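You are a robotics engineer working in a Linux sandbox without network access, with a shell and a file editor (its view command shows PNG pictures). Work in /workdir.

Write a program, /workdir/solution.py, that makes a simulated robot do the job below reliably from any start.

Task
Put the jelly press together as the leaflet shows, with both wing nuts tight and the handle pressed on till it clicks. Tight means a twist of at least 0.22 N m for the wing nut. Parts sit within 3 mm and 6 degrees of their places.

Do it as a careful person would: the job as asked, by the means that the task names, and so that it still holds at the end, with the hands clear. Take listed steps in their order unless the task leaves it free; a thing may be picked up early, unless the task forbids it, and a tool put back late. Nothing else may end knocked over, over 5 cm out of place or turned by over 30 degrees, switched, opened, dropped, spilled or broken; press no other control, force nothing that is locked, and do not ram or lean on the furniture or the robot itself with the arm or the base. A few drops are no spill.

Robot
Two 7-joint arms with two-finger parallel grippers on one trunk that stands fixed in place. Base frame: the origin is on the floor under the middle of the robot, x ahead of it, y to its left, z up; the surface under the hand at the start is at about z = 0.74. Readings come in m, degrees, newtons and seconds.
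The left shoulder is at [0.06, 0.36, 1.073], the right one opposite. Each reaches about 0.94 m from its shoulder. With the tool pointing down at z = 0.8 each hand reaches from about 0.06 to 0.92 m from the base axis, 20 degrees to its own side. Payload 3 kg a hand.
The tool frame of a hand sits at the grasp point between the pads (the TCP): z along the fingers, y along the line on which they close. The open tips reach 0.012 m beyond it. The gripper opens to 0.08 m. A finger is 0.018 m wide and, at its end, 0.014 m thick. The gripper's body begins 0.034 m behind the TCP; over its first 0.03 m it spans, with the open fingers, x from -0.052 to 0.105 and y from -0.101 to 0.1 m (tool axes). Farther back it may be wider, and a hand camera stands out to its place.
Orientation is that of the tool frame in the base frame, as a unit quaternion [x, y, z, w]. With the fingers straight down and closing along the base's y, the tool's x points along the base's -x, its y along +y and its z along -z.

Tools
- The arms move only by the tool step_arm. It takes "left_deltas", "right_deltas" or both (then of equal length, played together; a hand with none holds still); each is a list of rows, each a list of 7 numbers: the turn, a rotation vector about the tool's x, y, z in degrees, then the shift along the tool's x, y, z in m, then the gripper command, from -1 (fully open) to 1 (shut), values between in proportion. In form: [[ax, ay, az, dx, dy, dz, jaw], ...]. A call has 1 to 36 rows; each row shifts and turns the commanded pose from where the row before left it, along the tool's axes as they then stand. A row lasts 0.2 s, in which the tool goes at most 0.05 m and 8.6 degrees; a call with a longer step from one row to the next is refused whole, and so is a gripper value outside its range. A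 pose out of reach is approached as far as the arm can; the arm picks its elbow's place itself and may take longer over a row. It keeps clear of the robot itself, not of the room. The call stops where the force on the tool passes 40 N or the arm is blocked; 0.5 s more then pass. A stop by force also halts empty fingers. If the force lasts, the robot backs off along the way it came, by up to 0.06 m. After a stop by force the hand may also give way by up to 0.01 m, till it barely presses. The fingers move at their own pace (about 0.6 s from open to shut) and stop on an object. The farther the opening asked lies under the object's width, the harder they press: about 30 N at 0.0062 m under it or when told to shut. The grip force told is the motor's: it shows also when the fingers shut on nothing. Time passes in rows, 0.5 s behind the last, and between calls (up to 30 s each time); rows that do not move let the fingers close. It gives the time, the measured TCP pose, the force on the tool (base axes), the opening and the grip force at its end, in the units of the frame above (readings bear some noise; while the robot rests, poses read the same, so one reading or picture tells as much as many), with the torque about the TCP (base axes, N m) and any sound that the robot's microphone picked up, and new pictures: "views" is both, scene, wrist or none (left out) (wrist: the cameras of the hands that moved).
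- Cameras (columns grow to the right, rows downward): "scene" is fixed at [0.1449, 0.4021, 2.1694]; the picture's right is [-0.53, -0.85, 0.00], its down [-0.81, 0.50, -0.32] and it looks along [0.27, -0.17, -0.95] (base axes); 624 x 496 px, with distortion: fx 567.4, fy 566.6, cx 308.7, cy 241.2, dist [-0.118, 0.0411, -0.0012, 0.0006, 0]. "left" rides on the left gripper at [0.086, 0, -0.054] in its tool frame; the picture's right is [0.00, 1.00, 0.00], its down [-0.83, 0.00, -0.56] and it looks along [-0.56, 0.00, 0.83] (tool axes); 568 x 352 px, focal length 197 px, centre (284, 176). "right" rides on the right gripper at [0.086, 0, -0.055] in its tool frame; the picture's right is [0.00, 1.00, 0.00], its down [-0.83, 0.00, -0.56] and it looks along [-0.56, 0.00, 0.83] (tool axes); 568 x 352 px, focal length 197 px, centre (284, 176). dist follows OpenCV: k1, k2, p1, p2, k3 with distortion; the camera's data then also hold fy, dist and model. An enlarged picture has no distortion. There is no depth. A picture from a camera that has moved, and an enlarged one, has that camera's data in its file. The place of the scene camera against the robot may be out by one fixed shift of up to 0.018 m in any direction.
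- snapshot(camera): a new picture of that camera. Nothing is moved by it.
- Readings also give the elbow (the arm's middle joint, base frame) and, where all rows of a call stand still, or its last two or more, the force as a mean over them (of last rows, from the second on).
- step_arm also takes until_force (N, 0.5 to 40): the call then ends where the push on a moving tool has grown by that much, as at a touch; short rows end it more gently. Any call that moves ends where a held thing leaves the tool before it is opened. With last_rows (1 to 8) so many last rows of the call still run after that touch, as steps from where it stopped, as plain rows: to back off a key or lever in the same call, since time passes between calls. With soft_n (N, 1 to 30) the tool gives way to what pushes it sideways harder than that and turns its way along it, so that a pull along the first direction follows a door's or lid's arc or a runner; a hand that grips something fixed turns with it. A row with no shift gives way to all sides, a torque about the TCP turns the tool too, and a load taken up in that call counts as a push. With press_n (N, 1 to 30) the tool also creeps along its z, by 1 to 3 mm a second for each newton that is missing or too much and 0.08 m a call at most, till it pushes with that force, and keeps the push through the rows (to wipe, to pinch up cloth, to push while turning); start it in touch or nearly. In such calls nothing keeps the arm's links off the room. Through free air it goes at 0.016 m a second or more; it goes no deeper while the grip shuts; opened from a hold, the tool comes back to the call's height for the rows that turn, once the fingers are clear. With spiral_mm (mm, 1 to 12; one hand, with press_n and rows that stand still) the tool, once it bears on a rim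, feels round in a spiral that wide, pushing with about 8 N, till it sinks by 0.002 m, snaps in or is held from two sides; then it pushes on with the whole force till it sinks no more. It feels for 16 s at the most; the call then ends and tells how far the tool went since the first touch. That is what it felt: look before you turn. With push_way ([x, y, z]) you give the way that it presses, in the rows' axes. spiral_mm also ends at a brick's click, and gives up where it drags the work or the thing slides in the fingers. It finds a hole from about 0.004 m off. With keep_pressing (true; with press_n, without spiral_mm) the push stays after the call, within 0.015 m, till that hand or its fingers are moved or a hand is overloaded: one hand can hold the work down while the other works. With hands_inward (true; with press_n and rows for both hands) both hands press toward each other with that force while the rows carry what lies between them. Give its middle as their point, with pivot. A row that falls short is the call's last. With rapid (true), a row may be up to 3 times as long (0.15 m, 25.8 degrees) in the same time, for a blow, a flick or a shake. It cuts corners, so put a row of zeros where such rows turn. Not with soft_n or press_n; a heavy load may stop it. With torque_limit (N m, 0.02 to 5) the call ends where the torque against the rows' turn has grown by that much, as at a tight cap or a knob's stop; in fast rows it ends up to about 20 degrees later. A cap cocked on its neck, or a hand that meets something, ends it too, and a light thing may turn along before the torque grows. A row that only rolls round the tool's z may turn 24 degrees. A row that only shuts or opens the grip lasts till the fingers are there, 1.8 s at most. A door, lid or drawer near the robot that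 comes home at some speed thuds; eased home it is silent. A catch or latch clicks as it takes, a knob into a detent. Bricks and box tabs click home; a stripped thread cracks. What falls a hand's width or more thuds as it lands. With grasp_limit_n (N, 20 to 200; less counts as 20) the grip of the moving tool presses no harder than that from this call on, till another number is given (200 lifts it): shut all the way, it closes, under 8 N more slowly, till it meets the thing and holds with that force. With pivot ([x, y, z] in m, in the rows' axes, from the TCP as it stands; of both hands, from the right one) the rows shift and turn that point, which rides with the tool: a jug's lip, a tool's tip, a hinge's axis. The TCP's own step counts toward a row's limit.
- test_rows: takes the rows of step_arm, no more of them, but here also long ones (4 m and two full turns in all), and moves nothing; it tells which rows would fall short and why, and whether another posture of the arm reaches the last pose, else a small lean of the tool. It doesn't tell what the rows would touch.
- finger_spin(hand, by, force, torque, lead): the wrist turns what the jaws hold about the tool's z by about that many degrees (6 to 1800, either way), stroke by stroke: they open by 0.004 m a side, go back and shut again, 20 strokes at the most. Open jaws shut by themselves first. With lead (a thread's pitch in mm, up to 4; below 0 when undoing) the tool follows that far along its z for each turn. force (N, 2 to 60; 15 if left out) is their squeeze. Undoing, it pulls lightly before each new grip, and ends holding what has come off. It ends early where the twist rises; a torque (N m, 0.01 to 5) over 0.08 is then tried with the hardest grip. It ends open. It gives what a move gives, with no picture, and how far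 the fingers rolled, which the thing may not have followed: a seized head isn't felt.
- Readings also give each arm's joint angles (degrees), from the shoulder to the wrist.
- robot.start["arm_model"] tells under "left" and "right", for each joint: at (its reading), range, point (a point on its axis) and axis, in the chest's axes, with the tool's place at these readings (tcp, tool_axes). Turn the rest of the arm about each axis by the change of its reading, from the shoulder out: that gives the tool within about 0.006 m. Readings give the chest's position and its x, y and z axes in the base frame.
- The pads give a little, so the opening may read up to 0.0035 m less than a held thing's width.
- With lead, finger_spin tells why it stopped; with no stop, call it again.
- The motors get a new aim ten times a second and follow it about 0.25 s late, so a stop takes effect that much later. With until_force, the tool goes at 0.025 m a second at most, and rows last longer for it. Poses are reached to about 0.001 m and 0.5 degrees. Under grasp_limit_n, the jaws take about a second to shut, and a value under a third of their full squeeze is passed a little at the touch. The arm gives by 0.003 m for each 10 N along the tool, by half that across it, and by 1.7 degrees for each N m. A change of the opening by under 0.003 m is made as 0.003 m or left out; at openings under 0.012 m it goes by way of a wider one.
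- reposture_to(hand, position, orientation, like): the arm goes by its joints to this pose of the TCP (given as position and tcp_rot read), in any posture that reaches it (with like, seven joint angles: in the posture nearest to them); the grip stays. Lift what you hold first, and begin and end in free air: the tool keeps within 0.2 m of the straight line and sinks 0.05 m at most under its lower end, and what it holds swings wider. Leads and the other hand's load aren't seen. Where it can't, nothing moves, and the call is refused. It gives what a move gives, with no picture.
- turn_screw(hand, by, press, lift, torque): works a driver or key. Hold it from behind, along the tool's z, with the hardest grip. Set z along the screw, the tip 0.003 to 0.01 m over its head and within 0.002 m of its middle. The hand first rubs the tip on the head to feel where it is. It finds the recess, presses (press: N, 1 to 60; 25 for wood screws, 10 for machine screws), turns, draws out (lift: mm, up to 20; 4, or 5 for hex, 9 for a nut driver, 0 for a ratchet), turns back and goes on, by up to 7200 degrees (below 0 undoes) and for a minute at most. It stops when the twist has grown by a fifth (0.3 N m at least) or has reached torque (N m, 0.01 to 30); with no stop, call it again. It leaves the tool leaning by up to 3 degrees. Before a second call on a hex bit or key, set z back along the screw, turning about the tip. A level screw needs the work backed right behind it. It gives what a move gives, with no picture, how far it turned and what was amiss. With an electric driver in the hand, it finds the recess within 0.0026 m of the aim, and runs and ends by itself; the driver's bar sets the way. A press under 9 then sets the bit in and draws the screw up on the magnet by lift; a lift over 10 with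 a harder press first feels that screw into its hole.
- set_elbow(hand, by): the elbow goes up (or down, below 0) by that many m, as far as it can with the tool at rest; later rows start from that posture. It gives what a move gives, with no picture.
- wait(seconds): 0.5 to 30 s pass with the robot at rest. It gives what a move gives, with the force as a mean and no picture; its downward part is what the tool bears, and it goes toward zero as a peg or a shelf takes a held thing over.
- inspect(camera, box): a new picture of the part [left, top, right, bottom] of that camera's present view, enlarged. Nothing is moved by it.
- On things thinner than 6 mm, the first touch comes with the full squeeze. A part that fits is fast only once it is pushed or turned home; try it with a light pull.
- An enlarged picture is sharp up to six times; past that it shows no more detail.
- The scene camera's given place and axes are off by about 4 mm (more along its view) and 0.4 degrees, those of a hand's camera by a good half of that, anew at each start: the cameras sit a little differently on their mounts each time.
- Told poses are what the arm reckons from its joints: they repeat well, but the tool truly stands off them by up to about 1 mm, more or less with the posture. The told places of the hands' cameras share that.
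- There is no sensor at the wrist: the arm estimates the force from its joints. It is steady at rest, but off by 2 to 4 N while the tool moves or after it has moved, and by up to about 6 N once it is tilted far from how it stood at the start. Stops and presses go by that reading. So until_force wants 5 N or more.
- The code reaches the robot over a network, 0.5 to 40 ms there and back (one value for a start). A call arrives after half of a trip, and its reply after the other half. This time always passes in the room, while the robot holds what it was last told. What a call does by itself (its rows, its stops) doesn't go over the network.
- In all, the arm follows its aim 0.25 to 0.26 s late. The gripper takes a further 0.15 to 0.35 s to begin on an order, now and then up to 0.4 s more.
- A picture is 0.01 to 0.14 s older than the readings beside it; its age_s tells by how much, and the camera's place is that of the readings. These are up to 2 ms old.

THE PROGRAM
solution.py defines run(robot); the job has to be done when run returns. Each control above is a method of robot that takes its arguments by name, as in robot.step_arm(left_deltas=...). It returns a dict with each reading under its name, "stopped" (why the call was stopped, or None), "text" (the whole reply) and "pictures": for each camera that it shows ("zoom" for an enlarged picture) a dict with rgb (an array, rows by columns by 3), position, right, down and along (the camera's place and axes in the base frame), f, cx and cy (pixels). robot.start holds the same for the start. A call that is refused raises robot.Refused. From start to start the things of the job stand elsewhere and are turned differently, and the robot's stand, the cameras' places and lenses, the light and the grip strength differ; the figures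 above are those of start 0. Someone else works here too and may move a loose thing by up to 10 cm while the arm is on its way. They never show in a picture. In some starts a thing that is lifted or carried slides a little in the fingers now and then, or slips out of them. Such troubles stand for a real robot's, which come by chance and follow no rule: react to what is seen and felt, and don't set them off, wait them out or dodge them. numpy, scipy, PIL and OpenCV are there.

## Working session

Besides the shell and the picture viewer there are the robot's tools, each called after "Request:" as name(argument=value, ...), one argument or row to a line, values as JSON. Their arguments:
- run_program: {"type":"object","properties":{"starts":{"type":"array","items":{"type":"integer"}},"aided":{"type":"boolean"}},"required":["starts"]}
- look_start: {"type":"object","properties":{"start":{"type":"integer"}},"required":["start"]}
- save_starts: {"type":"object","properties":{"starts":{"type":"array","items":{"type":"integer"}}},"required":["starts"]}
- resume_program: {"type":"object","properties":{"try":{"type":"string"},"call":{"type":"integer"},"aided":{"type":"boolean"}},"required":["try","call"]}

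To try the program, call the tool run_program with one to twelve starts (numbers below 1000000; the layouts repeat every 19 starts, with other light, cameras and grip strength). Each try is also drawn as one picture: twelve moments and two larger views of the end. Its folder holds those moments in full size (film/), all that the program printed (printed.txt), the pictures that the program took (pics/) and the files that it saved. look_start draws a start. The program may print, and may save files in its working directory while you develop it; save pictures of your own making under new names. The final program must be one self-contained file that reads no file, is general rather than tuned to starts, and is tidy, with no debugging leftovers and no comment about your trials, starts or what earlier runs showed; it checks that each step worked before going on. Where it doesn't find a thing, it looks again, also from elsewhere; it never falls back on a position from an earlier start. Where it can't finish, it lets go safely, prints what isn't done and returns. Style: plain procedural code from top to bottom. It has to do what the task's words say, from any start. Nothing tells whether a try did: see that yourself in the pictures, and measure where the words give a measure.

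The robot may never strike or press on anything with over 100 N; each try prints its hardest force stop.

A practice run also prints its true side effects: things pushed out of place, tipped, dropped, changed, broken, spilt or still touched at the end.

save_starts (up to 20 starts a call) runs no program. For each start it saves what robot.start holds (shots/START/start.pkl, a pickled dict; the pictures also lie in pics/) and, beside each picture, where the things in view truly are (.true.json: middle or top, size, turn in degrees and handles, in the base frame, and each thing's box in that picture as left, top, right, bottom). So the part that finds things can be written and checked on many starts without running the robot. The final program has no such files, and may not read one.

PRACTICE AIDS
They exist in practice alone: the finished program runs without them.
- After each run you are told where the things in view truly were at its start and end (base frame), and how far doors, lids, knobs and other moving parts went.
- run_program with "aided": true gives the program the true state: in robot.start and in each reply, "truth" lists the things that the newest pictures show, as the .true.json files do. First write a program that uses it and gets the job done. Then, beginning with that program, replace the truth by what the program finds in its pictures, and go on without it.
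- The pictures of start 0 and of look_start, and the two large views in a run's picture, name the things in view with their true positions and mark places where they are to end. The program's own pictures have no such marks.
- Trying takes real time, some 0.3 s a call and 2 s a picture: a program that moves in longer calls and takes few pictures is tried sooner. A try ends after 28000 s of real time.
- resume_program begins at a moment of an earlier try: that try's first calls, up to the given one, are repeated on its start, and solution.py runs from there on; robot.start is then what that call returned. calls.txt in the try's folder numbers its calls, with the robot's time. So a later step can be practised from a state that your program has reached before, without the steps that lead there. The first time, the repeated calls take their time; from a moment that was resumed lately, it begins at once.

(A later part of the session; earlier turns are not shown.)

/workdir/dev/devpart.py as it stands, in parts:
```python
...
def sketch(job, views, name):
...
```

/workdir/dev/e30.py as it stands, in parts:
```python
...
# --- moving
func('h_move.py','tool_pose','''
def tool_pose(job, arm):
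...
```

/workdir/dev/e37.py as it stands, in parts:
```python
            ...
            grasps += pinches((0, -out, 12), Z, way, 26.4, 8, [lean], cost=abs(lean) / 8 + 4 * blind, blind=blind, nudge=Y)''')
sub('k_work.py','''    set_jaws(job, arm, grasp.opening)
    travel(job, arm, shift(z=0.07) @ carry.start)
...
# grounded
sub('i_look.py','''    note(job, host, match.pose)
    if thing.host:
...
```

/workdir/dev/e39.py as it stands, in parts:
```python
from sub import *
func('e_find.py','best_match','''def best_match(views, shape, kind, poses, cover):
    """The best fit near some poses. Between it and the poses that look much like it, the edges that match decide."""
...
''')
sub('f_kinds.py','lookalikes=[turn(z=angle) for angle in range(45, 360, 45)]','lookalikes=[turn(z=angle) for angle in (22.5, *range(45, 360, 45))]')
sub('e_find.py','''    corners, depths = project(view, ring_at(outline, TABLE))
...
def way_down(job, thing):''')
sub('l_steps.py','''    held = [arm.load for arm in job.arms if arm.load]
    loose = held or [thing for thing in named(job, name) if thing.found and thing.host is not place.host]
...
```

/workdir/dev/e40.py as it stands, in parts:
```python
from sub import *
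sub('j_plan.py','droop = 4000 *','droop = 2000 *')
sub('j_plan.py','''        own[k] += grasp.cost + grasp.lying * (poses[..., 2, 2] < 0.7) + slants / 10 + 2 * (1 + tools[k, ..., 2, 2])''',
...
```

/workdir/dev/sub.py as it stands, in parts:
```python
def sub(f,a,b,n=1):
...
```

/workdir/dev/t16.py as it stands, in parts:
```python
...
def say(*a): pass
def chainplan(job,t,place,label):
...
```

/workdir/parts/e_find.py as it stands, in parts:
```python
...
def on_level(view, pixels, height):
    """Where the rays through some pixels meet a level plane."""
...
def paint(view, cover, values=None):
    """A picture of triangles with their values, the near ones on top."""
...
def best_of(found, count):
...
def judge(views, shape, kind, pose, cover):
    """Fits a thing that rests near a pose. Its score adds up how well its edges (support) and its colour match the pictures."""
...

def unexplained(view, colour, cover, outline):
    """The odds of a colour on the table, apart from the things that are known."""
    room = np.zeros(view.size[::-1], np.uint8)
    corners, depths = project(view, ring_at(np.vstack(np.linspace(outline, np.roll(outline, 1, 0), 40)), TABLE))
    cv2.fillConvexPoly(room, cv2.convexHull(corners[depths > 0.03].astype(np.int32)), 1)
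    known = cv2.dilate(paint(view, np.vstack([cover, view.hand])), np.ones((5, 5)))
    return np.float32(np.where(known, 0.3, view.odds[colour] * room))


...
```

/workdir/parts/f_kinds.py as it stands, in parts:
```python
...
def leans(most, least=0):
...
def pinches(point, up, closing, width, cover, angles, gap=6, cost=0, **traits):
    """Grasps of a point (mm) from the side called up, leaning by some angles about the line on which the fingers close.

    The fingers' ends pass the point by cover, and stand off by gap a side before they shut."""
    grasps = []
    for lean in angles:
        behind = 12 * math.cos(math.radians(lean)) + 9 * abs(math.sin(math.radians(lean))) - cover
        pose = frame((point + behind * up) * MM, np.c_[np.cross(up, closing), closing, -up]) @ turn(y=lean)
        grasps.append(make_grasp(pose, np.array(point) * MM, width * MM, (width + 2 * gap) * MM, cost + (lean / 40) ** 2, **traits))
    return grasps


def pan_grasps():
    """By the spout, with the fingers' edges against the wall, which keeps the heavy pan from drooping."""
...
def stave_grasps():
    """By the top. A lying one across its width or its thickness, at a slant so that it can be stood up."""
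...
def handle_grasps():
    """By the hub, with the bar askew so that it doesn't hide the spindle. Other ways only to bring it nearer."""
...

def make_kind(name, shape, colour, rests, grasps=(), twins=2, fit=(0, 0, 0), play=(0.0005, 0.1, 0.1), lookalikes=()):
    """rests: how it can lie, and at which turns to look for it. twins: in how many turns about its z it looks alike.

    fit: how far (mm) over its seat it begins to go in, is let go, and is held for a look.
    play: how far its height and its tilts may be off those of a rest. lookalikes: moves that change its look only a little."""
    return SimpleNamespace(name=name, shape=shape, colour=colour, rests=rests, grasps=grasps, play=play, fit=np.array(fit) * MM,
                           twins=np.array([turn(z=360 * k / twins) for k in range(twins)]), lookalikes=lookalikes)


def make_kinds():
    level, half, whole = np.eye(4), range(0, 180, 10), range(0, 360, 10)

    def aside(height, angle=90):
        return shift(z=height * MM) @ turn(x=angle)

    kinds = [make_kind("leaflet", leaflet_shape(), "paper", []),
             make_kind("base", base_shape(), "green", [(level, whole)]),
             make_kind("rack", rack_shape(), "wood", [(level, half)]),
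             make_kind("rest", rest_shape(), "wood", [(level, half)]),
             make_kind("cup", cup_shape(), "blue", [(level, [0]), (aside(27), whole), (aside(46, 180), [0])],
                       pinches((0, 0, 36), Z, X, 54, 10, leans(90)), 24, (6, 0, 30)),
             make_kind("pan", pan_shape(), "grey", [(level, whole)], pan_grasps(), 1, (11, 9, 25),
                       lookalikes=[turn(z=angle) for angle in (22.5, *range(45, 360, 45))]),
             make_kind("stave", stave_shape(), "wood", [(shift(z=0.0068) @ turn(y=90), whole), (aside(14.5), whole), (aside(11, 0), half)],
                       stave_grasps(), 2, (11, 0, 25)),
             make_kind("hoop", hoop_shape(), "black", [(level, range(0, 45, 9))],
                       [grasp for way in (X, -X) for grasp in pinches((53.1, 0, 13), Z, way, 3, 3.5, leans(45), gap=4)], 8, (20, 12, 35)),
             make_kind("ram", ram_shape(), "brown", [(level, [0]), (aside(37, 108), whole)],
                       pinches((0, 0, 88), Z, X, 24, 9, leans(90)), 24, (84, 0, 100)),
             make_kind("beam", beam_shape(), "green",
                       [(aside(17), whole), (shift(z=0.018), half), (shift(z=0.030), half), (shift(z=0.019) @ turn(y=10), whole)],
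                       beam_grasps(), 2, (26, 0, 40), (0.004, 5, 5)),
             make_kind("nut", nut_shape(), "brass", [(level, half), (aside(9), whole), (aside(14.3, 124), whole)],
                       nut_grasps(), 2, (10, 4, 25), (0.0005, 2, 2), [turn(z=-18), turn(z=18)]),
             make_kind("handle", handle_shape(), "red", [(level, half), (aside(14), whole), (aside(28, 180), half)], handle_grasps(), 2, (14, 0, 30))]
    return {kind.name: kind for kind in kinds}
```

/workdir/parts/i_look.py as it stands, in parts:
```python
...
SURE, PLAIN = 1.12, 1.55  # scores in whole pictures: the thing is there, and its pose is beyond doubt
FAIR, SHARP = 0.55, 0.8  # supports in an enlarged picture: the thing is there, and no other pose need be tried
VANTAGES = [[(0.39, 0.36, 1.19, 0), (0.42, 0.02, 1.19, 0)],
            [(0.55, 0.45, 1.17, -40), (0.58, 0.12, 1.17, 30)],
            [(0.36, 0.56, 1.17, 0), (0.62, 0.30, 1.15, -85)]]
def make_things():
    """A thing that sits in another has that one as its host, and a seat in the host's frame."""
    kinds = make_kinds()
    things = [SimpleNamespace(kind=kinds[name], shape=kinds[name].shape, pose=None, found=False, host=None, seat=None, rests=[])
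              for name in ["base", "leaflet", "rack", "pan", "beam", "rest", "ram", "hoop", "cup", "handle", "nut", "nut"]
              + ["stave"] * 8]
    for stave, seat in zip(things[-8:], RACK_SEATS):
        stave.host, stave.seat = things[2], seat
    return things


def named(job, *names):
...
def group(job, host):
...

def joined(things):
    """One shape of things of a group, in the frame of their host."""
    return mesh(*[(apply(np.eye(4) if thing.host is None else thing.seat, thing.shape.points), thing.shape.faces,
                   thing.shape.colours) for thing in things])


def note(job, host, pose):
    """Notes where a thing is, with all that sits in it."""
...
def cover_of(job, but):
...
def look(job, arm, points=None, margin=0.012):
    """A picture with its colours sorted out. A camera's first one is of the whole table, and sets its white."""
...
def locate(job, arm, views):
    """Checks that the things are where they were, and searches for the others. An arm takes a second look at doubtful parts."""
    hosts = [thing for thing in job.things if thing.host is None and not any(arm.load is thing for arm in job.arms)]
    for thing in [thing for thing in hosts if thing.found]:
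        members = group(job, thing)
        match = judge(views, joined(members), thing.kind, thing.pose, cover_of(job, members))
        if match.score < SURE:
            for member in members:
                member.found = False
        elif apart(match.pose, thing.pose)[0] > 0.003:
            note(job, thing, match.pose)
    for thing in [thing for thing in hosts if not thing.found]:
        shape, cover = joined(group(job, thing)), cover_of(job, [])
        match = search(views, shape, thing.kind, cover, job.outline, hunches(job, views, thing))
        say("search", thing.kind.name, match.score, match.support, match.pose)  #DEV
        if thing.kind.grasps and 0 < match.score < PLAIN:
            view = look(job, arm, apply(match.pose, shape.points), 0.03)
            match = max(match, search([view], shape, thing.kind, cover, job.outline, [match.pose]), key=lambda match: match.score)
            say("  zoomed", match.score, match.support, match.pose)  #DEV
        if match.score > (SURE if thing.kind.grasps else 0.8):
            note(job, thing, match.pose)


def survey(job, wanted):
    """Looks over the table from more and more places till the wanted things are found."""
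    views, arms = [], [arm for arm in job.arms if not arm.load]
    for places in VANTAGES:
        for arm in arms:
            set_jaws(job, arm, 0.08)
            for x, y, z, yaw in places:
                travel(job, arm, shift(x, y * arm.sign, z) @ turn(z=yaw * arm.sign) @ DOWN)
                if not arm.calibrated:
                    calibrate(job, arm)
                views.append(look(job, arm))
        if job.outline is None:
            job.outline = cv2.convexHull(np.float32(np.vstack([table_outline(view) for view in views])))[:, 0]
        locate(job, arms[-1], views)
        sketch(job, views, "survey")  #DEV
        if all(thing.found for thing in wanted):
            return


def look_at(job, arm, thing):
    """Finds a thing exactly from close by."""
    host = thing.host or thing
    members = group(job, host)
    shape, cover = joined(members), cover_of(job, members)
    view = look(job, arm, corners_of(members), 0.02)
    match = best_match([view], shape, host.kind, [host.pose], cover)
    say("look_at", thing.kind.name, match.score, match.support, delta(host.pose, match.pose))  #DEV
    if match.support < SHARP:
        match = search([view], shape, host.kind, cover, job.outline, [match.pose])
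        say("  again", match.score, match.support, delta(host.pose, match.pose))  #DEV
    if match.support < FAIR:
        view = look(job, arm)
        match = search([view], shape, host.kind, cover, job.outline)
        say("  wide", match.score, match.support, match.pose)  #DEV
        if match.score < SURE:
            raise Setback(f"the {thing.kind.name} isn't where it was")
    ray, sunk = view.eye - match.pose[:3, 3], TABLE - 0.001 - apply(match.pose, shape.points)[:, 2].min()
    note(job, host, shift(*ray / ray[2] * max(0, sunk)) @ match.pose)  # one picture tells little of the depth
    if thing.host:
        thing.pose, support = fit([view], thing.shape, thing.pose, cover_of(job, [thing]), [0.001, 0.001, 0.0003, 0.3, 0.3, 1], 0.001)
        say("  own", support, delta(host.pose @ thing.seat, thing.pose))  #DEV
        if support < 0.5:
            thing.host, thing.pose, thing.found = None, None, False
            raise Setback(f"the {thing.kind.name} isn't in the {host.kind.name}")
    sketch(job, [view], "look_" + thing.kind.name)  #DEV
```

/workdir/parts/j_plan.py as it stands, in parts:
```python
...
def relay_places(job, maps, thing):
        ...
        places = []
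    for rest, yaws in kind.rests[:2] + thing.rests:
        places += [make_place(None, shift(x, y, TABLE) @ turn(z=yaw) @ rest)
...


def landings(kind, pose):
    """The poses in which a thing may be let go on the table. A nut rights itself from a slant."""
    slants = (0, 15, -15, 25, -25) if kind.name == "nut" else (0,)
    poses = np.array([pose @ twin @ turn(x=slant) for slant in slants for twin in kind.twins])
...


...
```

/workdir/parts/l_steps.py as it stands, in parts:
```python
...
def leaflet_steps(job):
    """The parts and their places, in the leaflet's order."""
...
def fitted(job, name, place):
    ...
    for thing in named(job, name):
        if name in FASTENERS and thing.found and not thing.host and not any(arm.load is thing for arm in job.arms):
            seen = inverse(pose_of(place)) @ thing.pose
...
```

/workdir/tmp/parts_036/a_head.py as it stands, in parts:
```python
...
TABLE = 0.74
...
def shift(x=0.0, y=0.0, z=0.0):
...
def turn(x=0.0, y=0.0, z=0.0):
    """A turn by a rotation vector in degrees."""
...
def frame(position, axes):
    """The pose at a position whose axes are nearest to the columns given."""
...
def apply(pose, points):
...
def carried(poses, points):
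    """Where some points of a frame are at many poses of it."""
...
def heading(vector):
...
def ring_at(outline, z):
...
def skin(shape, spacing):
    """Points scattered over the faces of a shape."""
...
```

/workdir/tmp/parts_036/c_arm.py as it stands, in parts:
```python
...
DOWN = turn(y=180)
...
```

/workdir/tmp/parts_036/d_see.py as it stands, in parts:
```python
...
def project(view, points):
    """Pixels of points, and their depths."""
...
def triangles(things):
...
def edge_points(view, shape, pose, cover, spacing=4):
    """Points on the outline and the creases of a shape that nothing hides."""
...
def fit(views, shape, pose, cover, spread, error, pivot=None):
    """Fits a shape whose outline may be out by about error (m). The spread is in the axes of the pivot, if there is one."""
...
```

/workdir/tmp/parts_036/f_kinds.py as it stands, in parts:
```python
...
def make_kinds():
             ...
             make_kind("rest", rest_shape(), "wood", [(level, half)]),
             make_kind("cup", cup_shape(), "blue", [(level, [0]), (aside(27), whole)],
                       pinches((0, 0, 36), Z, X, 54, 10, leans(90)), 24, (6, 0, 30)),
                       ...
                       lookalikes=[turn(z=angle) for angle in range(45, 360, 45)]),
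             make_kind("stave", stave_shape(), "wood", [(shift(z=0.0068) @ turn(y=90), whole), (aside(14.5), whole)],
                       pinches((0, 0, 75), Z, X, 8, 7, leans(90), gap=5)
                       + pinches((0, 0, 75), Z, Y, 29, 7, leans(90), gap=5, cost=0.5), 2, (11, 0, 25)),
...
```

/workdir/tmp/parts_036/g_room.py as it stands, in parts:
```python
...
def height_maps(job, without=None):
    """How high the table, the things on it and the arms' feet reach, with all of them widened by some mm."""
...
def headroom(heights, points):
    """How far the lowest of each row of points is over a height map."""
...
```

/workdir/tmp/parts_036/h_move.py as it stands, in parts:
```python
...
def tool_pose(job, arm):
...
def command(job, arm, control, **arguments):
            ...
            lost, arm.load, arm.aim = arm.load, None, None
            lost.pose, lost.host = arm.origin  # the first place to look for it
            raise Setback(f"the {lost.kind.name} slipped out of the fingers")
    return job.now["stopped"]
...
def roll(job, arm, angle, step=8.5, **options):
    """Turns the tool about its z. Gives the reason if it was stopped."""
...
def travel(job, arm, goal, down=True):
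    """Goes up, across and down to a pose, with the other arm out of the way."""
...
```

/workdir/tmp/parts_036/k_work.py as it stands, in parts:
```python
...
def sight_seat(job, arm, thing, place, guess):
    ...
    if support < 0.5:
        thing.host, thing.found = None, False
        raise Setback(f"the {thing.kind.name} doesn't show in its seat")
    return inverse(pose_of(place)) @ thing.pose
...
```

```bash
cd /workdir/dev; (OMP_NUM_THREADS=1 timeout 570 python t42.py 4 7 8 9 5 > ../tmp/o0.txt 2>&1 &) ; OMP_NUM_THREADS=1 timeout 570 python t42.py 10 11 12 13 6 > ../tmp/o1.txt; sleep 15; cat ../tmp/o0.txt ../tmp/o1.txt | cut -d'|' -f1 | sed 's/ t[0-9]*+[0-9]* / /' | awk '{printf "%-86s", $0; if (NR%2==0) print ""}'
```

```text
4 46 handle [0.7930 -0.1361 0.7535 h-94 t91] 20.3 s0.95 l0.87 n304 e999               4 72 nut [0.4546 0.4341 0.7491 h147 t90] 17.5 s0.97 l0.94 n184 e1                     
4 98 nut [0.5730 -0.4813 0.7492 h-48 t92] 17.9 s0.98 l0.95 n186 e1                    4 122 cup [0.5141 0.2979 0.7416 h-0 t0] 33.1 s0.99 l0.92 n674 e2                      
4 143 ram [0.5638 0.5701 0.7433 h2 t0] 29.7 s0.96 l0.85 n694 e4                       4 167 hoop [0.6365 -0.1322 0.7395 h43 t1] 39.1 s0.83 l0.86 n1145 e1                   
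4 190 beam [0.8409 -0.3022 0.7589 h116 t90] 36.5 s0.94 l0.87 n976 e2                  4 213 stave [0.5147 -0.1446 0.7450 h20 t90] 6.4 s0.54 l0.60 n88 e51                   
4 234 stave [0.5167 -0.3138 0.7622 h-174 t14] 12.9 s0.81 l0.60 n318 e1                4 254 stave [0.3499 -0.2013 0.7469 h79 t90] 12.0 s0.80 l0.59 n307 e9                  
4 275 stave [0.4127 -0.1982 0.7492 h-173 t89] 13.3 s0.96 l0.63 n319 e3                4 296 stave [0.5542 -0.0605 0.7486 h133 t91] 23.3 s0.93 l0.88 n383 e2                 
7 64 nut [0.4867 0.3065 0.7542 h-123 t122] 1.1 s0.89 l0.34 n26 e686                   7 89 nut [0.6732 -0.3922 0.7540 h-12 t89] 16.9 s0.98 l0.89 n187 e5                    
7 113 cup [0.5892 0.2710 0.7890 h-11 t179] 24.7 s0.94 l0.82 n470 e4                   7 137 ram [0.7094 0.6435 0.7440 h2 t0] 29.8 s0.91 l0.82 n693 e4                       
7 160 hoop [0.6131 -0.0804 0.7411 h11 t1] 38.4 s0.88 l0.84 n1151 e2                   7 184 beam [0.6577 -0.2222 0.7614 h4 t82] 31.0 s0.88 l0.73 n1011 e5                   
7 207 stave [0.4074 -0.1219 0.7684 h10 t118] 8.3 s0.67 l0.48 n263 e62                 7 228 stave [0.4536 -0.0732 0.7771 h12 t91] 17.6 s0.86 l0.75 n310 e5                  
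7 250 stave [0.5638 -0.1492 0.7494 h-147 t91] 24.1 s0.99 l0.92 n366 e2                7 271 stave [0.4702 -0.1766 0.7690 h-132 t92] 20.3 s0.94 l0.85 n320 e3                
7 293 stave [0.5474 -0.1016 0.7586 h-176 t90] 19.2 s0.93 l0.78 n322 e5                8 44 handle [0.7122 -0.3413 0.7666 h9 t180] 19.8 s0.97 l0.87 n279 e999                
8 67 nut [0.8361 -0.1052 0.7479 h-37 t93] 16.6 s0.99 l0.89 n188 e2                    8 98 nut [0.6230 0.5880 0.7567 h11 t93] 16.9 s0.94 l0.90 n184 e7                      
8 120 cup [0.7175 0.2970 0.7472 h-2 t0] 31.3 s0.93 l0.86 n685 e7                      8 142 ram [0.7122 0.2894 0.7699 h102 t114] 6.8 s0.54 l0.46 n155 e430                  
8 166 hoop [0.6773 -0.1441 0.7389 h43 t0] 40.8 s0.92 l0.89 n1126 e1                   8 190 beam [0.8029 -0.4597 0.7557 h22 t90] 34.9 s0.95 l0.86 n889 e2                   
8 212 stave [0.4979 -0.0430 0.7457 h56 t89] 20.3 s0.98 l0.85 n324 e2                  8 233 stave [0.5216 -0.1467 0.7536 h176 t90] 19.5 s0.97 l0.81 n316 e1                 
8 254 stave [0.4442 -0.3169 0.7687 h1 t0] 15.1 s0.89 l0.68 n318 e0                    8 275 stave [0.5157 -0.2382 0.7711 h179 t89] 16.3 s0.94 l0.71 n332 e1                 
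8 296 stave [0.4364 -0.3800 0.7644 h2 t106] 13.7 s0.93 l0.60 n386 e1                  9 49 handle [0.8097 -0.1551 0.7593 h60 t88] 19.3 s0.96 l0.85 n292 e999                
9 75 nut [0.6305 0.4467 0.7510 h165 t91] 10.4 s0.68 l0.57 n179 e3                     9 100 nut [0.6942 -0.2488 0.7460 h173 t1] 16.5 s0.97 l0.84 n217 e6                    
9 124 cup [0.5422 0.4479 0.7405 h-0 t0] 25.9 s0.74 l0.76 n666 e2                      9 145 ram [0.5776 0.4085 0.7877 h38 t98] 14.6 s0.67 l0.59 n424 e5                     
9 171 hoop [0.6295 0.0161 0.7839 h1 t48] 33.5 s0.81 l0.78 n1051 e4                    9 192 beam [0.7646 -0.4365 0.7636 h45 t91] 34.4 s0.92 l0.83 n968 e7                   
9 213 stave [0.4700 -0.1357 0.7694 h171 t27] 15.3 s0.93 l0.69 n323 e5                 9 234 stave [0.5060 -0.2898 0.7764 h-81 t93] 15.2 s0.77 l0.65 n362 e2                 
9 255 stave [0.5617 -0.1731 0.7539 h-144 t93] 23.4 s0.95 l0.90 n369 e6                9 276 stave [0.5046 -0.2803 0.7772 h-88 t89] 11.7 s0.95 l0.60 n264 e6                 
5 45 handle [0.8185 -0.1711 0.7474 h22 t2] 18.4 s0.92 l0.77 n333 e999                 5 70 nut [0.9090 0.5281 0.7396 h33 t2] 16.2 s0.90 l0.83 n203 e2                       
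10 44 handle [0.6716 -0.1635 0.7426 h79 t1] 21.0 s0.95 l0.86 n338 e999                10 66 nut [0.4573 0.2225 0.7575 h-1 t123] 15.7 s0.98 l0.84 n196 e3                    
10 91 nut [0.5624 -0.2797 0.7443 h-26 t0] 16.1 s0.97 l0.84 n206 e4                    10 116 cup [0.3949 0.3423 0.7372 h-1 t1] 31.5 s0.86 l0.82 n655 e3                     
10 138 ram [0.6486 0.4496 0.7376 h-2 t0] 26.9 s0.81 l0.70 n673 e3                     10 162 hoop [0.5328 -0.1861 0.7425 h20 t2] 38.7 s0.86 l0.87 n1100 e3                  
10 186 beam [0.5652 -0.4910 0.7607 h14 t91] 35.7 s0.96 l0.86 n968 e4                  10 208 stave [0.4200 -0.0717 0.7584 h-134 t90] 18.9 s0.93 l0.86 n278 e4               
10 230 stave [0.4719 -0.2631 0.7563 h35 t89] 15.2 s0.79 l0.64 n390 e2                 10 251 stave [0.4819 -0.1715 0.7662 h153 t104] 19.2 s0.99 l0.81 n337 e2               
10 272 stave [0.3672 -0.3276 0.7606 h179 t0] 14.8 s0.89 l0.68 n310 e3                 10 294 stave [0.4696 -0.1235 0.7496 h-25 t90] 22.5 s0.96 l0.90 n339 e2                
11 48 handle [0.7640 0.1006 0.7380 h79 t1] 19.0 s0.91 l0.79 n336 e999                 11 74 nut [0.6556 -0.3869 0.7539 h7 t89] 16.4 s0.96 l0.89 n179 e5                     
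11 99 nut [0.3979 0.4579 0.7384 h-22 t1] 17.8 s0.92 l0.87 n233 e2                     11 122 cup [0.5880 0.4705 0.7376 h2 t0] 34.2 s0.99 l0.96 n675 e3                      
11 143 ram [0.5349 0.3800 0.7381 h0 t0] 28.3 s0.87 l0.82 n669 e2                      11 167 hoop [0.7025 -0.0932 0.7424 h12 t5] 35.6 s0.81 l0.77 n1182 e4                  
11 190 beam [0.6450 -0.1939 0.7709 h-122 t88] 31.8 s0.85 l0.77 n992 e8                11 212 stave [0.5201 0.0365 0.7552 h-102 t92] 20.6 s0.86 l0.77 n398 e7                
11 236 stave [0.5187 0.0376 0.7440 h-177 t89] 20.1 s0.93 l0.80 n371 e3                11 257 stave [0.5739 0.0327 0.7604 h-107 t94] 13.9 s0.66 l0.66 n271 e1                
11 281 stave [0.5296 -0.2088 0.7791 h-8 t105] 19.4 s0.89 l0.76 n362 e5                11 302 stave [0.5730 -0.2262 0.7619 h-34 t91] 19.7 s0.88 l0.82 n329 e8                
12 48 handle [0.7377 -0.1034 0.7353 h60 t0] 20.0 s0.92 l0.83 n330 e999                12 83 nut [0.5135 0.2470 0.7437 h81 t90] 15.4 s0.93 l0.84 n181 e6                     
12 118 nut [0.3766 0.0887 0.7441 h126 t80] 0.5 s0.53 l0.16 n118 e202                  12 143 cup [0.4199 0.0831 0.7634 h44 t91] 20.2 s0.89 l0.74 n359 e5                    
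12 175 hoop [0.5300 -0.1471 0.7389 h28 t1] 38.4 s0.85 l0.82 n1129 e1                  12 199 beam [0.6473 -0.3767 0.7555 h152 t1] 38.6 s0.86 l0.81 n1286 e2                 
12 223 stave [0.3836 -0.0738 0.7733 h-24 t87] 18.7 s0.77 l0.71 n334 e4                12 244 stave [0.3377 -0.1880 0.7565 h-171 t1] 15.7 s0.92 l0.70 n288 e1                
12 265 stave [0.3929 -0.1832 0.7616 h-174 t44] 15.4 s0.86 l0.62 n331 e2               12 286 stave [0.3436 -0.2501 0.7566 h7 t1] 15.3 s0.93 l0.70 n281 e1                   
12 308 stave [0.6185 -0.2218 0.7485 h-76 t91] 17.4 s0.79 l0.69 n322 e3                13 45 handle [0.7045 0.1282 0.7467 h52 t87] 13.3 s0.97 l0.90 n120 e999                
13 71 nut [0.6010 0.5883 0.7511 h-22 t2] 15.6 s0.93 l0.78 n219 e11                    13 96 nut [0.4643 -0.1716 0.7449 h159 t90] 15.9 s0.95 l0.90 n173 e4                   
13 120 cup [0.3905 0.3938 0.7484 h-1 t1] 30.7 s0.83 l0.83 n695 e8                     13 141 ram [0.2882 0.6071 0.7489 h1 t0] 17.5 s0.78 l0.56 n660 e9                      
13 164 hoop [0.5291 -0.1177 0.7473 h-2 t5] 34.0 s0.75 l0.73 n1218 e8                  13 189 beam [0.5076 -0.4049 0.7539 h14 t90] 34.5 s0.95 l0.86 n899 e3                  
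13 213 stave [0.3193 -0.1869 0.7697 h174 t16] 12.6 s0.81 l0.59 n328 e8                13 237 stave [0.3870 -0.1296 0.7560 h175 t0] 10.0 s0.79 l0.54 n285 e2                 
13 261 stave [0.4889 -0.0879 0.7500 h83 t95] 7.8 s0.45 l0.45 n289 e118                13 282 stave [0.2862 0.0007 0.7577 h128 t92] 21.0 s0.85 l0.76 n385 e9                 
6 46 handle [0.7427 0.0275 0.7376 h85 t1] 20.3 s0.87 l0.79 n332 e999                  
```

```bash
cd /workdir/dev; cp -r ../parts ../tmp/parts_038; cat > e41.py <<'E'
from sub import *
# ---- edge search
sub('e_find.py','''def unexplained(view, colour, cover, outline):
    """The odds of a colour on the table, apart from the things that are known."""
    room = np.zeros(view.size[::-1], np.uint8)
    corners, depths = project(view, ring_at(np.vstack(np.linspace(outline, np.roll(outline, 1, 0), 40)), TABLE))
    cv2.fillConvexPoly(room, cv2.convexHull(corners[depths > 0.03].astype(np.int32)), 1)
    known = cv2.dilate(paint(view, np.vstack([cover, view.hand])), np.ones((5, 5)))
    return np.float32(np.where(known, 0.3, view.odds[colour] * room))
''','''def table_mask(view, outline):
    corners, depths = project(view, ring_at(np.vstack(np.linspace(outline, np.roll(outline, 1, 0), 40)), TABLE))
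    return cv2.fillConvexPoly(np.zeros(view.size[::-1], np.uint8), cv2.convexHull(corners[depths > 0.03].astype(np.int32)), 1)


def unexplained(view, colour, cover, outline):
    """The odds of a colour on the table, apart from the things that are known."""
    known = cv2.dilate(paint(view, np.vstack([cover, view.hand])), np.ones((5, 5)))
    return np.float32(np.where(known, 0.3, view.odds[colour] * table_mask(view, outline)))
''')
open('/workdir/parts/e_findfallen.py','w').write('''

# ---------------------------------------------------------------- finding fallen things by their edges

REACH = 36  # how many pixels a shape slides at the most
SLANTS = np.array([turn(x, y) for x in range(-28, 29, 4) for y in range(-28, 29, 4)])


def edge_cells(view, points, normals):
    """Which of eight directions, which row and which column some edge points have."""
    columns, rows = project(view, points)[0].round().astype(int).T
    return np.round(np.arctan2(normals[:, 1], normals[:, 0]) * 8 / np.pi).astype(int) % 8, rows, columns


def loose_edges(view, things, outline):
    """By direction, how near each pixel is to a sharp edge that belongs to none of some things. With a blank border."""
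    known = np.zeros((8, *view.size[::-1]), np.uint8)
    known[:] = paint(view, np.vstack([view.hand, triangles([thing for thing in things if thing.kind.name == "leaflet"])]))
    known |= 1 - cv2.dilate(table_mask(view, outline), np.ones((61, 61)))
    for thing in things:
        cover = triangles([other for other in things if other is not thing])
        known[edge_cells(view, *edge_points(view, thing.shape, thing.pose, cover, 1))] = 1
    logs, layers = np.log(view.rgb + np.float32(20)), []
    for k in range(8):
        across, along, _ = apply(turn(z=-22.5 * k), np.mgrid[-8:9, -8:9, :1].T[0]).transpose(2, 0, 1)
        kernels = [across * np.exp(-(across / width) ** 2 - (along / 4.5) ** 2) for width in (1.4, 4)]
        fine, coarse = (np.linalg.norm(cv2.filter2D(logs, -1, kernel / np.sum(kernel * across)), axis=2) for kernel in kernels)
        free = cv2.dilate(known[k] | known[k - 1] | known[k - 7], np.ones((5, 5))) == 0
        strength = cv2.dilate(np.clip((fine - coarse - 0.008) / 0.025, 0, 1) * free, np.ones((2, 2)))
        layers.append(np.pad(cv2.blur(strength, (4, 4), anchor=(1, 1)), REACH))
    return np.array(layers)


def slide_on_edges(view, shape, pose, reach, cover=np.zeros((0, 3, 3))):
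    """Slides a shape by up to reach pixels to where it lies best on loose edges. Gives score and pose."""
    points, normals = edge_points(view, shape, pose, cover, 5)
    if len(points) < 8:
        return 0.0, pose
    stride = 1 + reach // 10
    windows = np.lib.stride_tricks.sliding_window_view(view.loose[:, REACH - reach:, REACH - reach:], (2 * reach + 1,) * 2, (1, 2))
    _, votes, _, best = cv2.minMaxLoc(windows[..., ::stride, ::stride][edge_cells(view, points, normals)].sum(0))
    middle = project(view, points.mean(0))[0]
    before, after = on_level(view, [middle, middle + np.array(best) * stride - reach], points[:, 2].mean())
    return (votes - 0.2 * len(points)) / math.sqrt(len(points)), shift(*(after - before)) @ pose


def laid(view, pose, points, heights):
    """The pose in which a shape comes to rest on a height map while it keeps its place in a picture."""
    for _ in range(2):
        middle = apply(pose, points).mean(0)
        poses = shift(*middle) @ SLANTS @ shift(*-middle) @ pose
        lifts = -headroom(heights, carried(poses, points))
        best = np.argmin(lifts + 0.012 * np.arccos(SLANTS[:, 2, 2]))
        moved = shift(*(view.eye - middle) / (view.eye - middle)[2] * lifts[best])
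        pose = moved @ pose
    return moved @ poses[best]


def distinct(found, points):
    """The best few of some scored poses that put a shape's points in different places."""
    kept = []
    for _, pose in best_of(found, 400):
        if len(kept) < 8 and all(np.abs(apply(pose - other, points)).max() > 0.008 for other in kept):
            kept.append(pose)
    return kept


def search_fallen(views, kind, known, heights, spot, hunches):
    """The best fit to the loose edges round a spot, at any slant and also on top of the known things."""
    shape, cover = kind.shape, triangles(known)
    points = skin(shape, math.sqrt(shape.areas.sum() / 300))
    grounds = [np.where(heights < TABLE + top, heights, TABLE) for top in (0, 0.035, 0.1)]
    tiles = ring_at(spot[:2] + np.mgrid[-2:3, -2:3].reshape(2, -1).T * 0.06, 0)
    tiles[:, 2] = -headroom(grounds[-1], tiles[:, None])

    def score(pose):
        return sum(slide_on_edges(view, shape, pose, 0, cover)[0] for view in views)

    poses, matches = [*hunches], []
    for view, (rest, yaws) in itertools.product(views, kind.rests + kind.upsets):
        found = [slide_on_edges(view, shape, shift(*tile) @ turn(z=yaw) @ rest, REACH) for tile in tiles for yaw in yaws]
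        poses += [slide_on_edges(view, shape, laid(view, pose, points, ground), 6)[1]
                  for pose in distinct(found, points) for ground in grounds]
    for pose in distinct([(score(pose), pose) for pose in poses], points):
        for play, trust in (((0.0005, 0.1, 0.1), 1.04), ((0.006, 8, 8), 1), ((0.003, 4, 4), 1)):
            pose, support = fit(views, shape, pose, cover, [0.01, 0.01, *play, 8], 0.003)
            matches.append(SimpleNamespace(pose=pose, support=support, score=trust * score(pose)))
    return max(matches, key=lambda match: match.score)
''')
# ---- kinds
sub('f_kinds.py','[(level, [0]), (aside(27), whole), (aside(46, 180), [0])],','[(level, [0]), (aside(27), whole)],')
sub('f_kinds.py','''                       pinches((0, 0, 36), Z, X, 54, 10, leans(90)), 24, (6, 0, 30)),''',
'''                       pinches((0, 0, 36), Z, X, 54, 10, leans(90)) + pinches((0, 0, 10), -Z, X, 54, 10, leans(60), cost=2, final=False),
                       24, (6, 0, 30), upsets=[(aside(46, 180), [0])]),''')
sub('f_kinds.py','''(aside(14.5), whole), (aside(11, 0), half)],
                       stave_grasps(), 2, (11, 0, 25)),''','''(aside(14.5), whole)],
                       stave_grasps(), 2, (11, 0, 25), upsets=[(shift(z=0.011), half)]),''')
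sub('f_kinds.py','''"red", [(level, half), (aside(14), whole), (aside(28, 180), half)], handle_grasps(), 2, (14, 0, 30))]''',
'''"red", [(level, half)], handle_grasps(), 2, (14, 0, 30),
                       upsets=[(aside(14) @ turn(z=7.5), whole), (aside(14) @ turn(z=-7.5), whole), (aside(28, 180), half)])]''')
sub('f_kinds.py','''play=(0.0005, 0.1, 0.1), lookalikes=()):
    """rests: how it can lie, and at which turns to look for it. twins: in how many turns about its z it looks alike.

''','''play=(0.0005, 0.1, 0.1), lookalikes=(), upsets=()):
    """rests: how it can lie, and at which turns to look for it. upsets: more of them, for after a fall.

    twins: in how many turns about its z it looks alike.
''')
sub('f_kinds.py','''lookalikes=lookalikes)''','''lookalikes=lookalikes,
                           upsets=list(upsets))''')
sub('f_kinds.py','''    return grasps


def make_kind(''','''    for angle, way in itertools.product((63, -63, 153, -153), (Y, -Y)):  # to roll it over
        grasps += pinches((44, 0, 20), *apply(turn(x=angle), [Z, way]), 12.8, 4, leans(15), gap=4, cost=4, final=False)
    return grasps


def make_kind(''')
sub('j_plan.py','''A nut rights itself from a slant."""
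    slants = (0, 15, -15, 25, -25) if kind.name == "nut" else (0,)''','''A nut or the handle rights itself from a slant."""
    slants = {"nut": (0, 15, -15, 25, -25), "handle": (0, 36, -36)}.get(kind.name, (0,))''')
sub('j_plan.py','kind.rests[:2] + thing.rests','(kind.rests + kind.upsets)[:2] + thing.rests')
sub('j_plan.py','< 0.45)','< 0.46)')
# ---- flow
sub('h_move.py','''            lost.pose, lost.host = arm.origin  # the first place to look for it
''','''            lost.pose, lost.found, lost.fell = arm.origin[0], False, tool_pose(job, arm)
''')
sub('i_look.py','''    """A thing that sits in another has that one as its host, and a seat in the host's frame."""
    kinds = make_kinds()
    things = [SimpleNamespace(kind=kinds[name], shape=kinds[name].shape, pose=None, found=False, host=None, seat=None, rests=[])
''','''    """A thing that sits in another has that one as its host, and a seat in the host's frame.

    fell: the pose near which it was lost. glimpse: the pose at which its colour showed last."""
    kinds = make_kinds()
    things = [SimpleNamespace(kind=kinds[name], shape=kinds[name].shape, pose=None, found=False, host=None, seat=None,
                              rests=[], fell=None, glimpse=None)
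''')
sub('i_look.py','''    hosts = [thing for thing in job.things if thing.host is None and not any(arm.load is thing for arm in job.arms)]
''','''    hosts = [thing for thing in job.things if is_loose(job, thing)]
''')
sub('i_look.py','''def joined(things):''','''def is_loose(job, thing):
    return thing.host is None and not any(arm.load is thing for arm in job.arms)


def joined(things):''')
sub('l_steps.py','''thing.found and not thing.host and not any(arm.load is thing for arm in job.arms):''','''thing.found and is_loose(job, thing):''')
sub('i_look.py','''        if match.score > (SURE if thing.kind.grasps else 0.8):
            note(job, thing, match.pose)
''','''        thing.glimpse = match.pose if match.score > 0.8 else None
        if match.score > (SURE if thing.kind.grasps else 0.8):
            note(job, thing, match.pose)


def hunt(job, thing, spot, yaw):
    """Looks closely from three sides for a thing that may have fallen near a spot. Tells whether it is there."""
    arm = min([arm for arm in job.arms if not arm.load], key=lambda arm: np.linalg.norm(arm.shoulder - spot))
    out = (spot - arm.shoulder)[:2]
    over = shift(*arm.shoulder[:2], 1.08) @ turn(z=heading(out)) @ shift(np.clip(np.linalg.norm(out), 0.36, 0.68)) @ turn(z=yaw)
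    views = []
    for x, y in ((0.02, -0.09), (-0.07, 0), (0.02, 0.09)):
        travel(job, arm, over @ shift(x, y) @ DOWN)
        views.append(look(job, arm, ring_at([spot[:2]], TABLE), 0.14))
    known = [other for other in job.things if other.found and other is not thing]
    for host in [other for other in known if is_loose(job, other) and np.linalg.norm((other.pose[:3, 3] - spot)[:2]) < 0.2]:
        match = judge(views, joined(group(job, host)), host.kind, host.pose, cover_of(job, [thing] + group(job, host)))
        if match.support > SHARP:
            note(job, host, match.pose)
    for view in views:
        view.loose = loose_edges(view, known, job.outline)
    hunches = [] if thing.pose is None else [thing.pose @ turn(x, y) for x in (0, -12, 12) for y in (0, -12, 12)]
    match = search_fallen(views, thing.kind, known, height_maps(job, thing)[0], spot, hunches)
    say("hunt", thing.kind.name, match.score, match.support, match.pose, " ".join(str(view.number) for view in views))  #DEV
    if match.score < CLEAR or match.support < 0.65:
        sketch(job, views[1:2], "hunt_" + thing.kind.name)  #DEV
        return False
    note(job, thing, match.pose)
    thing.fell = match.pose
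    sketch(job, views[1:2], "hunt_" + thing.kind.name)  #DEV
    return True
''')
sub('i_look.py','''    for places in VANTAGES:
''','''    for places, side in zip(VANTAGES, (0, 70, -70)):
''')
sub('i_look.py','''        sketch(job, views, "survey")  #DEV
''','''        sketch(job, views, "survey")  #DEV
        for thing in wanted:
            if thing.kind.grasps and is_loose(job, thing) and (thing.fell is not None or not thing.found):
                clues = [thing.pose] if thing.found else [thing.glimpse]
                for clue in clues + [thing.pose if thing.fell is None else thing.fell]:
                    if clue is not None and hunt(job, thing, clue[:3, 3], side):
                        break
''')
sub('i_look.py','''FAIR, SHARP =''','''CLEAR = 9  # the score on loose edges from which a fallen thing is there
FAIR, SHARP =''')
sub('i_look.py','''            thing.host, thing.pose, thing.found = None, None, False
''','''            thing.host, thing.found, thing.fell = None, False, thing.pose
''')
sub('k_work.py','''        thing.host, thing.found = None, False
''','''        thing.host, thing.found, thing.fell = None, False, thing.pose
''')
E
python e41.py; cd ..; python build.py; cd dev; python names.py; cat t25.py t16.py
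```

```text
1963 lines
unused {'run'}
from t16 import *
import sys
for s in map(int,sys.argv[1:]):
    job=layout(s)
    for k,(name,place) in enumerate(leaflet_steps(job)):
        loose=[t for t in named(job,name) if t.host is not place.host]
        if name=='stave' and k not in (2,9): t=loose[0]
        else:
            t=min(loose[:3],key=lambda t:plan(job,t,place).cost) if len(loose)>1 else loose[0]
            chainplan(job,t,place,f'L{s}')
        t.host,t.seat=place.host,place.seat; t.pose=pose_of(place)
    sys.stdout.flush()
from lib import *
def say(*a): pass
def chainplan(job,t,place,label):
    print('==',label,t.kind.name,fmt(t.pose))
    for _ in range(4):
        t0=time.time(); c=plan(job,t,place)
        if c.cost==np.inf: print('   NO PLAN'); return
        g=c.grasp; arm=c.arm; goal=pose_of(c.place)@c.twin@g.pose
        print(f'   cost {c.cost:.1f} {arm.side} w{g.width*1e3:.0f} open{g.opening*1e3:.0f} gc{g.cost:.1f} from {fmt(c.start)} to {fmt(goal)} thing {fmt(pose_of(c.place)@c.twin)} {time.time()-t0:.0f}s')
        for pose,name in ((arm.park,'park'),(c.start,'start')):
            q=solve(arm,pose[None])[0][0]; job.now[arm.side+'_joint angles']=q; job.now[arm.side+'_position']=pose[:3,3]; job.now[arm.side+'_tcp_rot']=Rotation.from_matrix(pose[:3,:3]).as_quat()
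            try:
                if name=='park': arm.jaw=1-g.opening/.04; route(job,arm,shift(z=.07)@c.start)
                else:
                    arm.load,arm.grip,arm.jaw=t,inverse(g.pose),1; route(job,arm,shift(z=c.place.rise)@goal)
            except Setback as e: print('     ',name,e)
            arm.load=None
        if c.place is place: return
        t.pose=pose_of(c.place); t.host,t.seat=c.place.host,c.place.seat
if __name__=='__main__':
    job=at_call('028_start3',479); chainplan(job,named(job,'nut')[1],leaflet_steps(job)[14][1],'3')
    job=layout(17); build_up(job,13); chainplan(job,max(named(job,'nut'),key=lambda t:t.pose[0,3]),leaflet_steps(job)[14][1],'17')
    job=layout(6); build_up(job,15); chainplan(job,named(job,'handle')[0],leaflet_steps(job)[15][1],'6')
    for k in (0,1):
        job=at_call('028_start7',358); chainplan(job,named(job,'nut')[k],leaflet_steps(job)[13][1],'7')
        job=at_call('028_start5',341); chainplan(job,named(job,'nut')[k],leaflet_steps(job)[13][1],'5')
    for lie in (shift(z=.009)@turn(x=90)@turn(z=18),shift(z=.0143)@turn(x=124)):
        job=at_call('028_start7',358); t=named(job,'nut')[0]; t.pose=shift(.48,.37,.74)@turn(z=-30)@lie; chainplan(job,t,leaflet_steps(job)[13][1],'odd')
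```

```bash
cd /workdir/dev; cat > t43.py <<'E'
from t16 import *
import sys
R=np.random.default_rng(int(sys.argv[1]))
idx={'cup':0,'stave':9,'handle':15}
for s in map(int,sys.argv[2:]):
  for name,ups in (('cup',[0]),('handle',[0,2])):
    for u in ups:
        job=layout(s); build_up(job,idx[name]); t=named(job,name)[0]; place=leaflet_steps(job)[idx[name]][1]
        t.pose=shift(*t.pose[:2,3],TABLE)@turn(z=R.uniform(0,360))@t.kind.upsets[u][0]
        chainplan(job,t,place,f'L{s}'); sys.stdout.flush()
E
(OMP_NUM_THREADS=1 timeout 500 python t43.py 1 0 1 2 > ../tmp/o0.txt 2>&1 &) ; OMP_NUM_THREADS=1 timeout 500 python t43.py 2 3 4 5 > ../tmp/o1.txt 2>&1; sleep 10; cat ../tmp/o0.txt ../tmp/o1.txt | cut -c1-175
```

```text
== L0 cup [0.4957 0.4283 0.7860 h-176 t180]
   cost 21.6 left w54 open66 gc2.6 from [0.4957 0.4283 0.7809 h109 t150] to [0.5416 0.3274 0.7665 h-150 t120] thing [0.5460 0.3300 0.7665 h120 t90] 2s
   cost 6.7 right w54 open66 gc0.6 from [0.5106 0.3096 0.7670 h30 t120] to [0.6469 0.1581 0.7911 h166 t150] thing [0.6469 0.1580 0.7502 h76 t0] 0s
== L0 handle [0.9193 -0.1579 0.7540 h-18 t90]
   cost 41.1 right w13 open25 gc6.4 from [0.8721 -0.1638 0.7571 h-18 t150] to [0.5826 -0.4460 0.7566 h102 t150] thing [0.5540 -0.4080 0.7535 h102 t90] 8s
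   cost 20.4 right w13 open21 gc4.0 from [0.5681 -0.3613 0.7668 h102 t152] to [0.6800 -0.0999 0.7710 h180 t153] thing [0.7240 -0.1080 0.7477 h180 t36] 4s
   cost 1.6 left w28 open40 gc0.1 from [0.7240 -0.1080 0.7619 h156 t165] to [0.7648 0.1605 1.0112 h-113 t165] thing [0.7648 0.1605 0.9893 h91 t0] 0s
== L0 handle [0.9193 -0.1579 0.7680 h52 t180]
   cost 49.8 right w63 open80 gc8.0 from [0.8996 -0.1752 0.7665 h-31 t139] to [0.7002 -0.1171 0.7718 h-57 t162] thing [0.7240 -0.1080 0.7654 h30 t126] 8s
   cost 20.6 right w13 open21 gc4.0 from [0.6752 -0.1089 0.7668 h-150 t152] to [0.6800 -0.0999 0.7710 h180 t153] thing [0.7240 -0.1080 0.7477 h180 t36] 4s
   cost 1.6 left w28 open40 gc0.1 from [0.7240 -0.1080 0.7619 h156 t165] to [0.7648 0.1605 1.0112 h-113 t165] thing [0.7648 0.1605 0.9893 h91 t0] 0s
== L1 cup [0.4832 0.0518 0.7860 h-18 t180]
   cost 22.2 left w54 open66 gc2.6 from [0.4832 0.0518 0.7809 h27 t150] to [0.5434 0.4544 0.7665 h120 t120] thing [0.5460 0.4500 0.7665 h30 t90] 2s
   cost 7.0 left w54 open66 gc0.6 from [0.5256 0.4854 0.7670 h-60 t120] to [0.5717 0.0002 0.7906 h-165 t150] thing [0.5717 0.0002 0.7497 h105 t0] 0s
== L1 handle [0.8171 -0.1648 0.7540 h112 t90]
   cost 43.2 right w29 open80 gc7.8 from [0.8134 -0.1664 0.7658 h-64 t158] to [0.5737 0.2388 0.7653 h-34 t158] thing [0.5760 0.2420 0.7535 h142 t90] 7s
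   cost 19.7 left w13 open21 gc4.0 from [0.5567 0.2868 0.7668 h142 t152] to [0.5338 0.3150 0.7710 h-150 t153] thing [0.5760 0.3300 0.7477 h-150 t36] 3s
   cost 1.1 left w28 open40 gc0.1 from [0.5760 0.3300 0.7619 h-174 t165] to [0.6896 -0.0001 1.0107 h66 t165] thing [0.6896 -0.0001 0.9888 h-90 t0] 0s
== L1 handle [0.8171 -0.1648 0.7680 h152 t180]
   cost 44.8 right w29 open77 gc6.7 from [0.8155 -0.1651 0.7673 h98 t149] to [0.5771 0.2408 0.7656 h-150 t157] thing [0.5760 0.2420 0.7654 h-90 t126] 8s
   cost 19.7 left w13 open21 gc4.0 from [0.5996 0.2847 0.7668 h90 t152] to [0.5338 0.3150 0.7710 h-150 t153] thing [0.5760 0.3300 0.7477 h-150 t36] 3s
   cost 1.1 left w28 open40 gc0.1 from [0.5760 0.3300 0.7619 h-174 t165] to [0.6896 -0.0001 1.0107 h66 t165] thing [0.6896 -0.0001 0.9888 h-90 t0] 0s
== L2 cup [0.4204 0.2461 0.7860 h-62 t180]
   cost 21.8 right w54 open66 gc2.6 from [0.4204 0.2461 0.7809 h-167 t150] to [0.4654 -0.4104 0.7665 h-120 t120] thing [0.4680 -0.4060 0.7665 h150 t90] 2s
   cost 6.0 right w54 open66 gc0.6 from [0.4476 -0.4414 0.7670 h60 t120] to [0.6032 0.1011 0.7907 h-74 t150] thing [0.6032 0.1011 0.7498 h-164 t0] 0s
== L2 handle [0.7525 -0.0188 0.7540 h147 t90]
   cost 21.8 left w13 open21 gc4.1 from [0.7300 0.0247 0.7685 h154 t153] to [0.6300 -0.0687 0.7727 h173 t149] thing [0.6740 -0.0760 0.7477 h180 t36] 3s
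   cost 0.7 left w28 open40 gc0.0 from [0.6740 -0.0760 0.7600 h156 t180] to [0.6017 0.2191 1.0088 h157 t180] thing [0.6017 0.2191 0.9888 h1 t0] 0s
== L2 handle [0.7525 -0.0188 0.7680 h-162 t180]
   NO PLAN
== L3 cup [0.5108 0.2655 0.7860 h94 t180]
   cost 22.2 left w54 open66 gc2.6 from [0.5108 0.2655 0.7809 h34 t150] to [0.5020 0.3531 0.7665 h90 t120] thing [0.5020 0.3480 0.7665 h-0 t90] 2s
   cost 7.3 left w54 open66 gc2.2 from [0.5020 0.3878 0.7670 h90 t150] to [0.5315 0.0027 0.7896 h13 t120] thing [0.5316 0.0027 0.7499 h-77 t0] 0s
== L3 handle [0.6053 -0.3315 0.7540 h107 t90]
   cost 19.5 right w13 open21 gc4.0 from [0.6151 -0.2837 0.7668 h107 t152] to [0.5958 -0.2730 0.7710 h-150 t153] thing [0.6380 -0.2580 0.7477 h-150 t36] 3s
   cost 0.8 right w28 open40 gc0.0 from [0.6380 -0.2580 0.7600 h-174 t180] to [0.6493 -0.0023 1.0089 h-116 t180] thing [0.6493 -0.0023 0.9889 h88 t0] 0s
== L3 handle [0.6053 -0.3315 0.7680 h-67 t180]
   NO PLAN
== L4 cup [0.5235 0.3012 0.7860 h33 t180]
   cost 22.5 left w54 open66 gc2.6 from [0.5235 0.3012 0.7809 h63 t150] to [0.4926 0.3284 0.7665 h60 t120] thing [0.4900 0.3240 0.7665 h-30 t90] 2s
   cost 7.1 left w54 open66 gc2.2 from [0.5099 0.3585 0.7670 h60 t150] to [0.4836 0.0773 0.7896 h17 t120] thing [0.4836 0.0773 0.7498 h-73 t0] 0s
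== L4 handle [0.8239 -0.1420 0.7540 h-144 t90]
   cost 20.7 right w13 open21 gc4.1 from [0.7751 -0.1472 0.7685 h-137 t153] to [0.5617 -0.5097 0.7727 h-67 t149] thing [0.5460 -0.4680 0.7477 h-60 t36] 3s
   cost 1.2 right w28 open40 gc0.1 from [0.5460 -0.4680 0.7619 h144 t165] to [0.6016 0.0808 1.0107 h-64 t165] thing [0.6016 0.0808 0.9888 h92 t0] 0s
== L4 handle [0.8239 -0.1420 0.7680 h-98 t180]
   cost 43.3 right w29 open75 gc6.1 from [0.8236 -0.1409 0.7690 h-156 t166] to [0.5448 -0.4675 0.7663 h-55 t138] thing [0.5460 -0.4680 0.7654 h0 t126] 8s
   cost 20.0 right w13 open21 gc4.0 from [0.5887 -0.4916 0.7668 h-180 t152] to [0.5800 -0.4970 0.7710 h150 t153] thing [0.5460 -0.4680 0.7477 h-30 t36] 4s
   cost 1.2 right w28 open40 gc0.1 from [0.5460 -0.4680 0.7619 h174 t165] to [0.6016 0.0808 1.0107 h-64 t165] thing [0.6016 0.0808 0.9888 h92 t0] 0s
== L5 cup [0.7628 0.2409 0.7860 h68 t180]
   cost 22.6 left w54 open66 gc2.6 from [0.7628 0.2409 0.7809 h68 t150] to [0.4914 0.5124 0.7665 h120 t120] thing [0.4940 0.5080 0.7665 h30 t90] 2s
   cost 7.4 left w54 open66 gc2.2 from [0.4741 0.5425 0.7670 h120 t150] to [0.4820 0.1349 0.7894 h21 t120] thing [0.4821 0.1349 0.7496 h-69 t0] 0s
== L5 handle [0.8091 -0.1742 0.7540 h20 t90]
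   cost 37.1 right w28 open40 gc5.0 from [0.8137 -0.1874 0.7540 h-160 t180] to [0.6988 -0.0906 0.7535 h110 t180] thing [0.7120 -0.0860 0.7535 h-70 t90] 9s
   cost 19.8 left w13 open21 gc4.0 from [0.7043 -0.1342 0.7668 h110 t152] to [0.5640 0.3850 0.7710 h150 t153] thing [0.5300 0.4140 0.7477 h-30 t36] 4s
   cost 0.8 left w28 open40 gc0.1 from [0.5300 0.4140 0.7619 h174 t165] to [0.5990 0.1479 1.0107 h120 t165] thing [0.5991 0.1479 0.9887 h-84 t0] 0s
== L5 handle [0.8091 -0.1742 0.7680 h99 t180]
   cost 43.2 right w29 open76 gc6.1 from [0.8084 -0.1733 0.7690 h-139 t166] to [0.5033 -0.4070 0.7663 h-85 t138] thing [0.5040 -0.4080 0.7654 h150 t126] 8s
   cost 20.1 right w13 open21 gc4.1 from [0.5285 -0.4505 0.7685 h157 t153] to [0.5385 -0.4363 0.7727 h143 t149] thing [0.5040 -0.4080 0.7477 h-30 t36] 3s
   cost 1.2 right w28 open40 gc0.1 from [0.5040 -0.4080 0.7619 h174 t165] to [0.5990 0.1479 1.0107 h120 t165] thing [0.5991 0.1479 0.9887 h-84 t0] 0s
```

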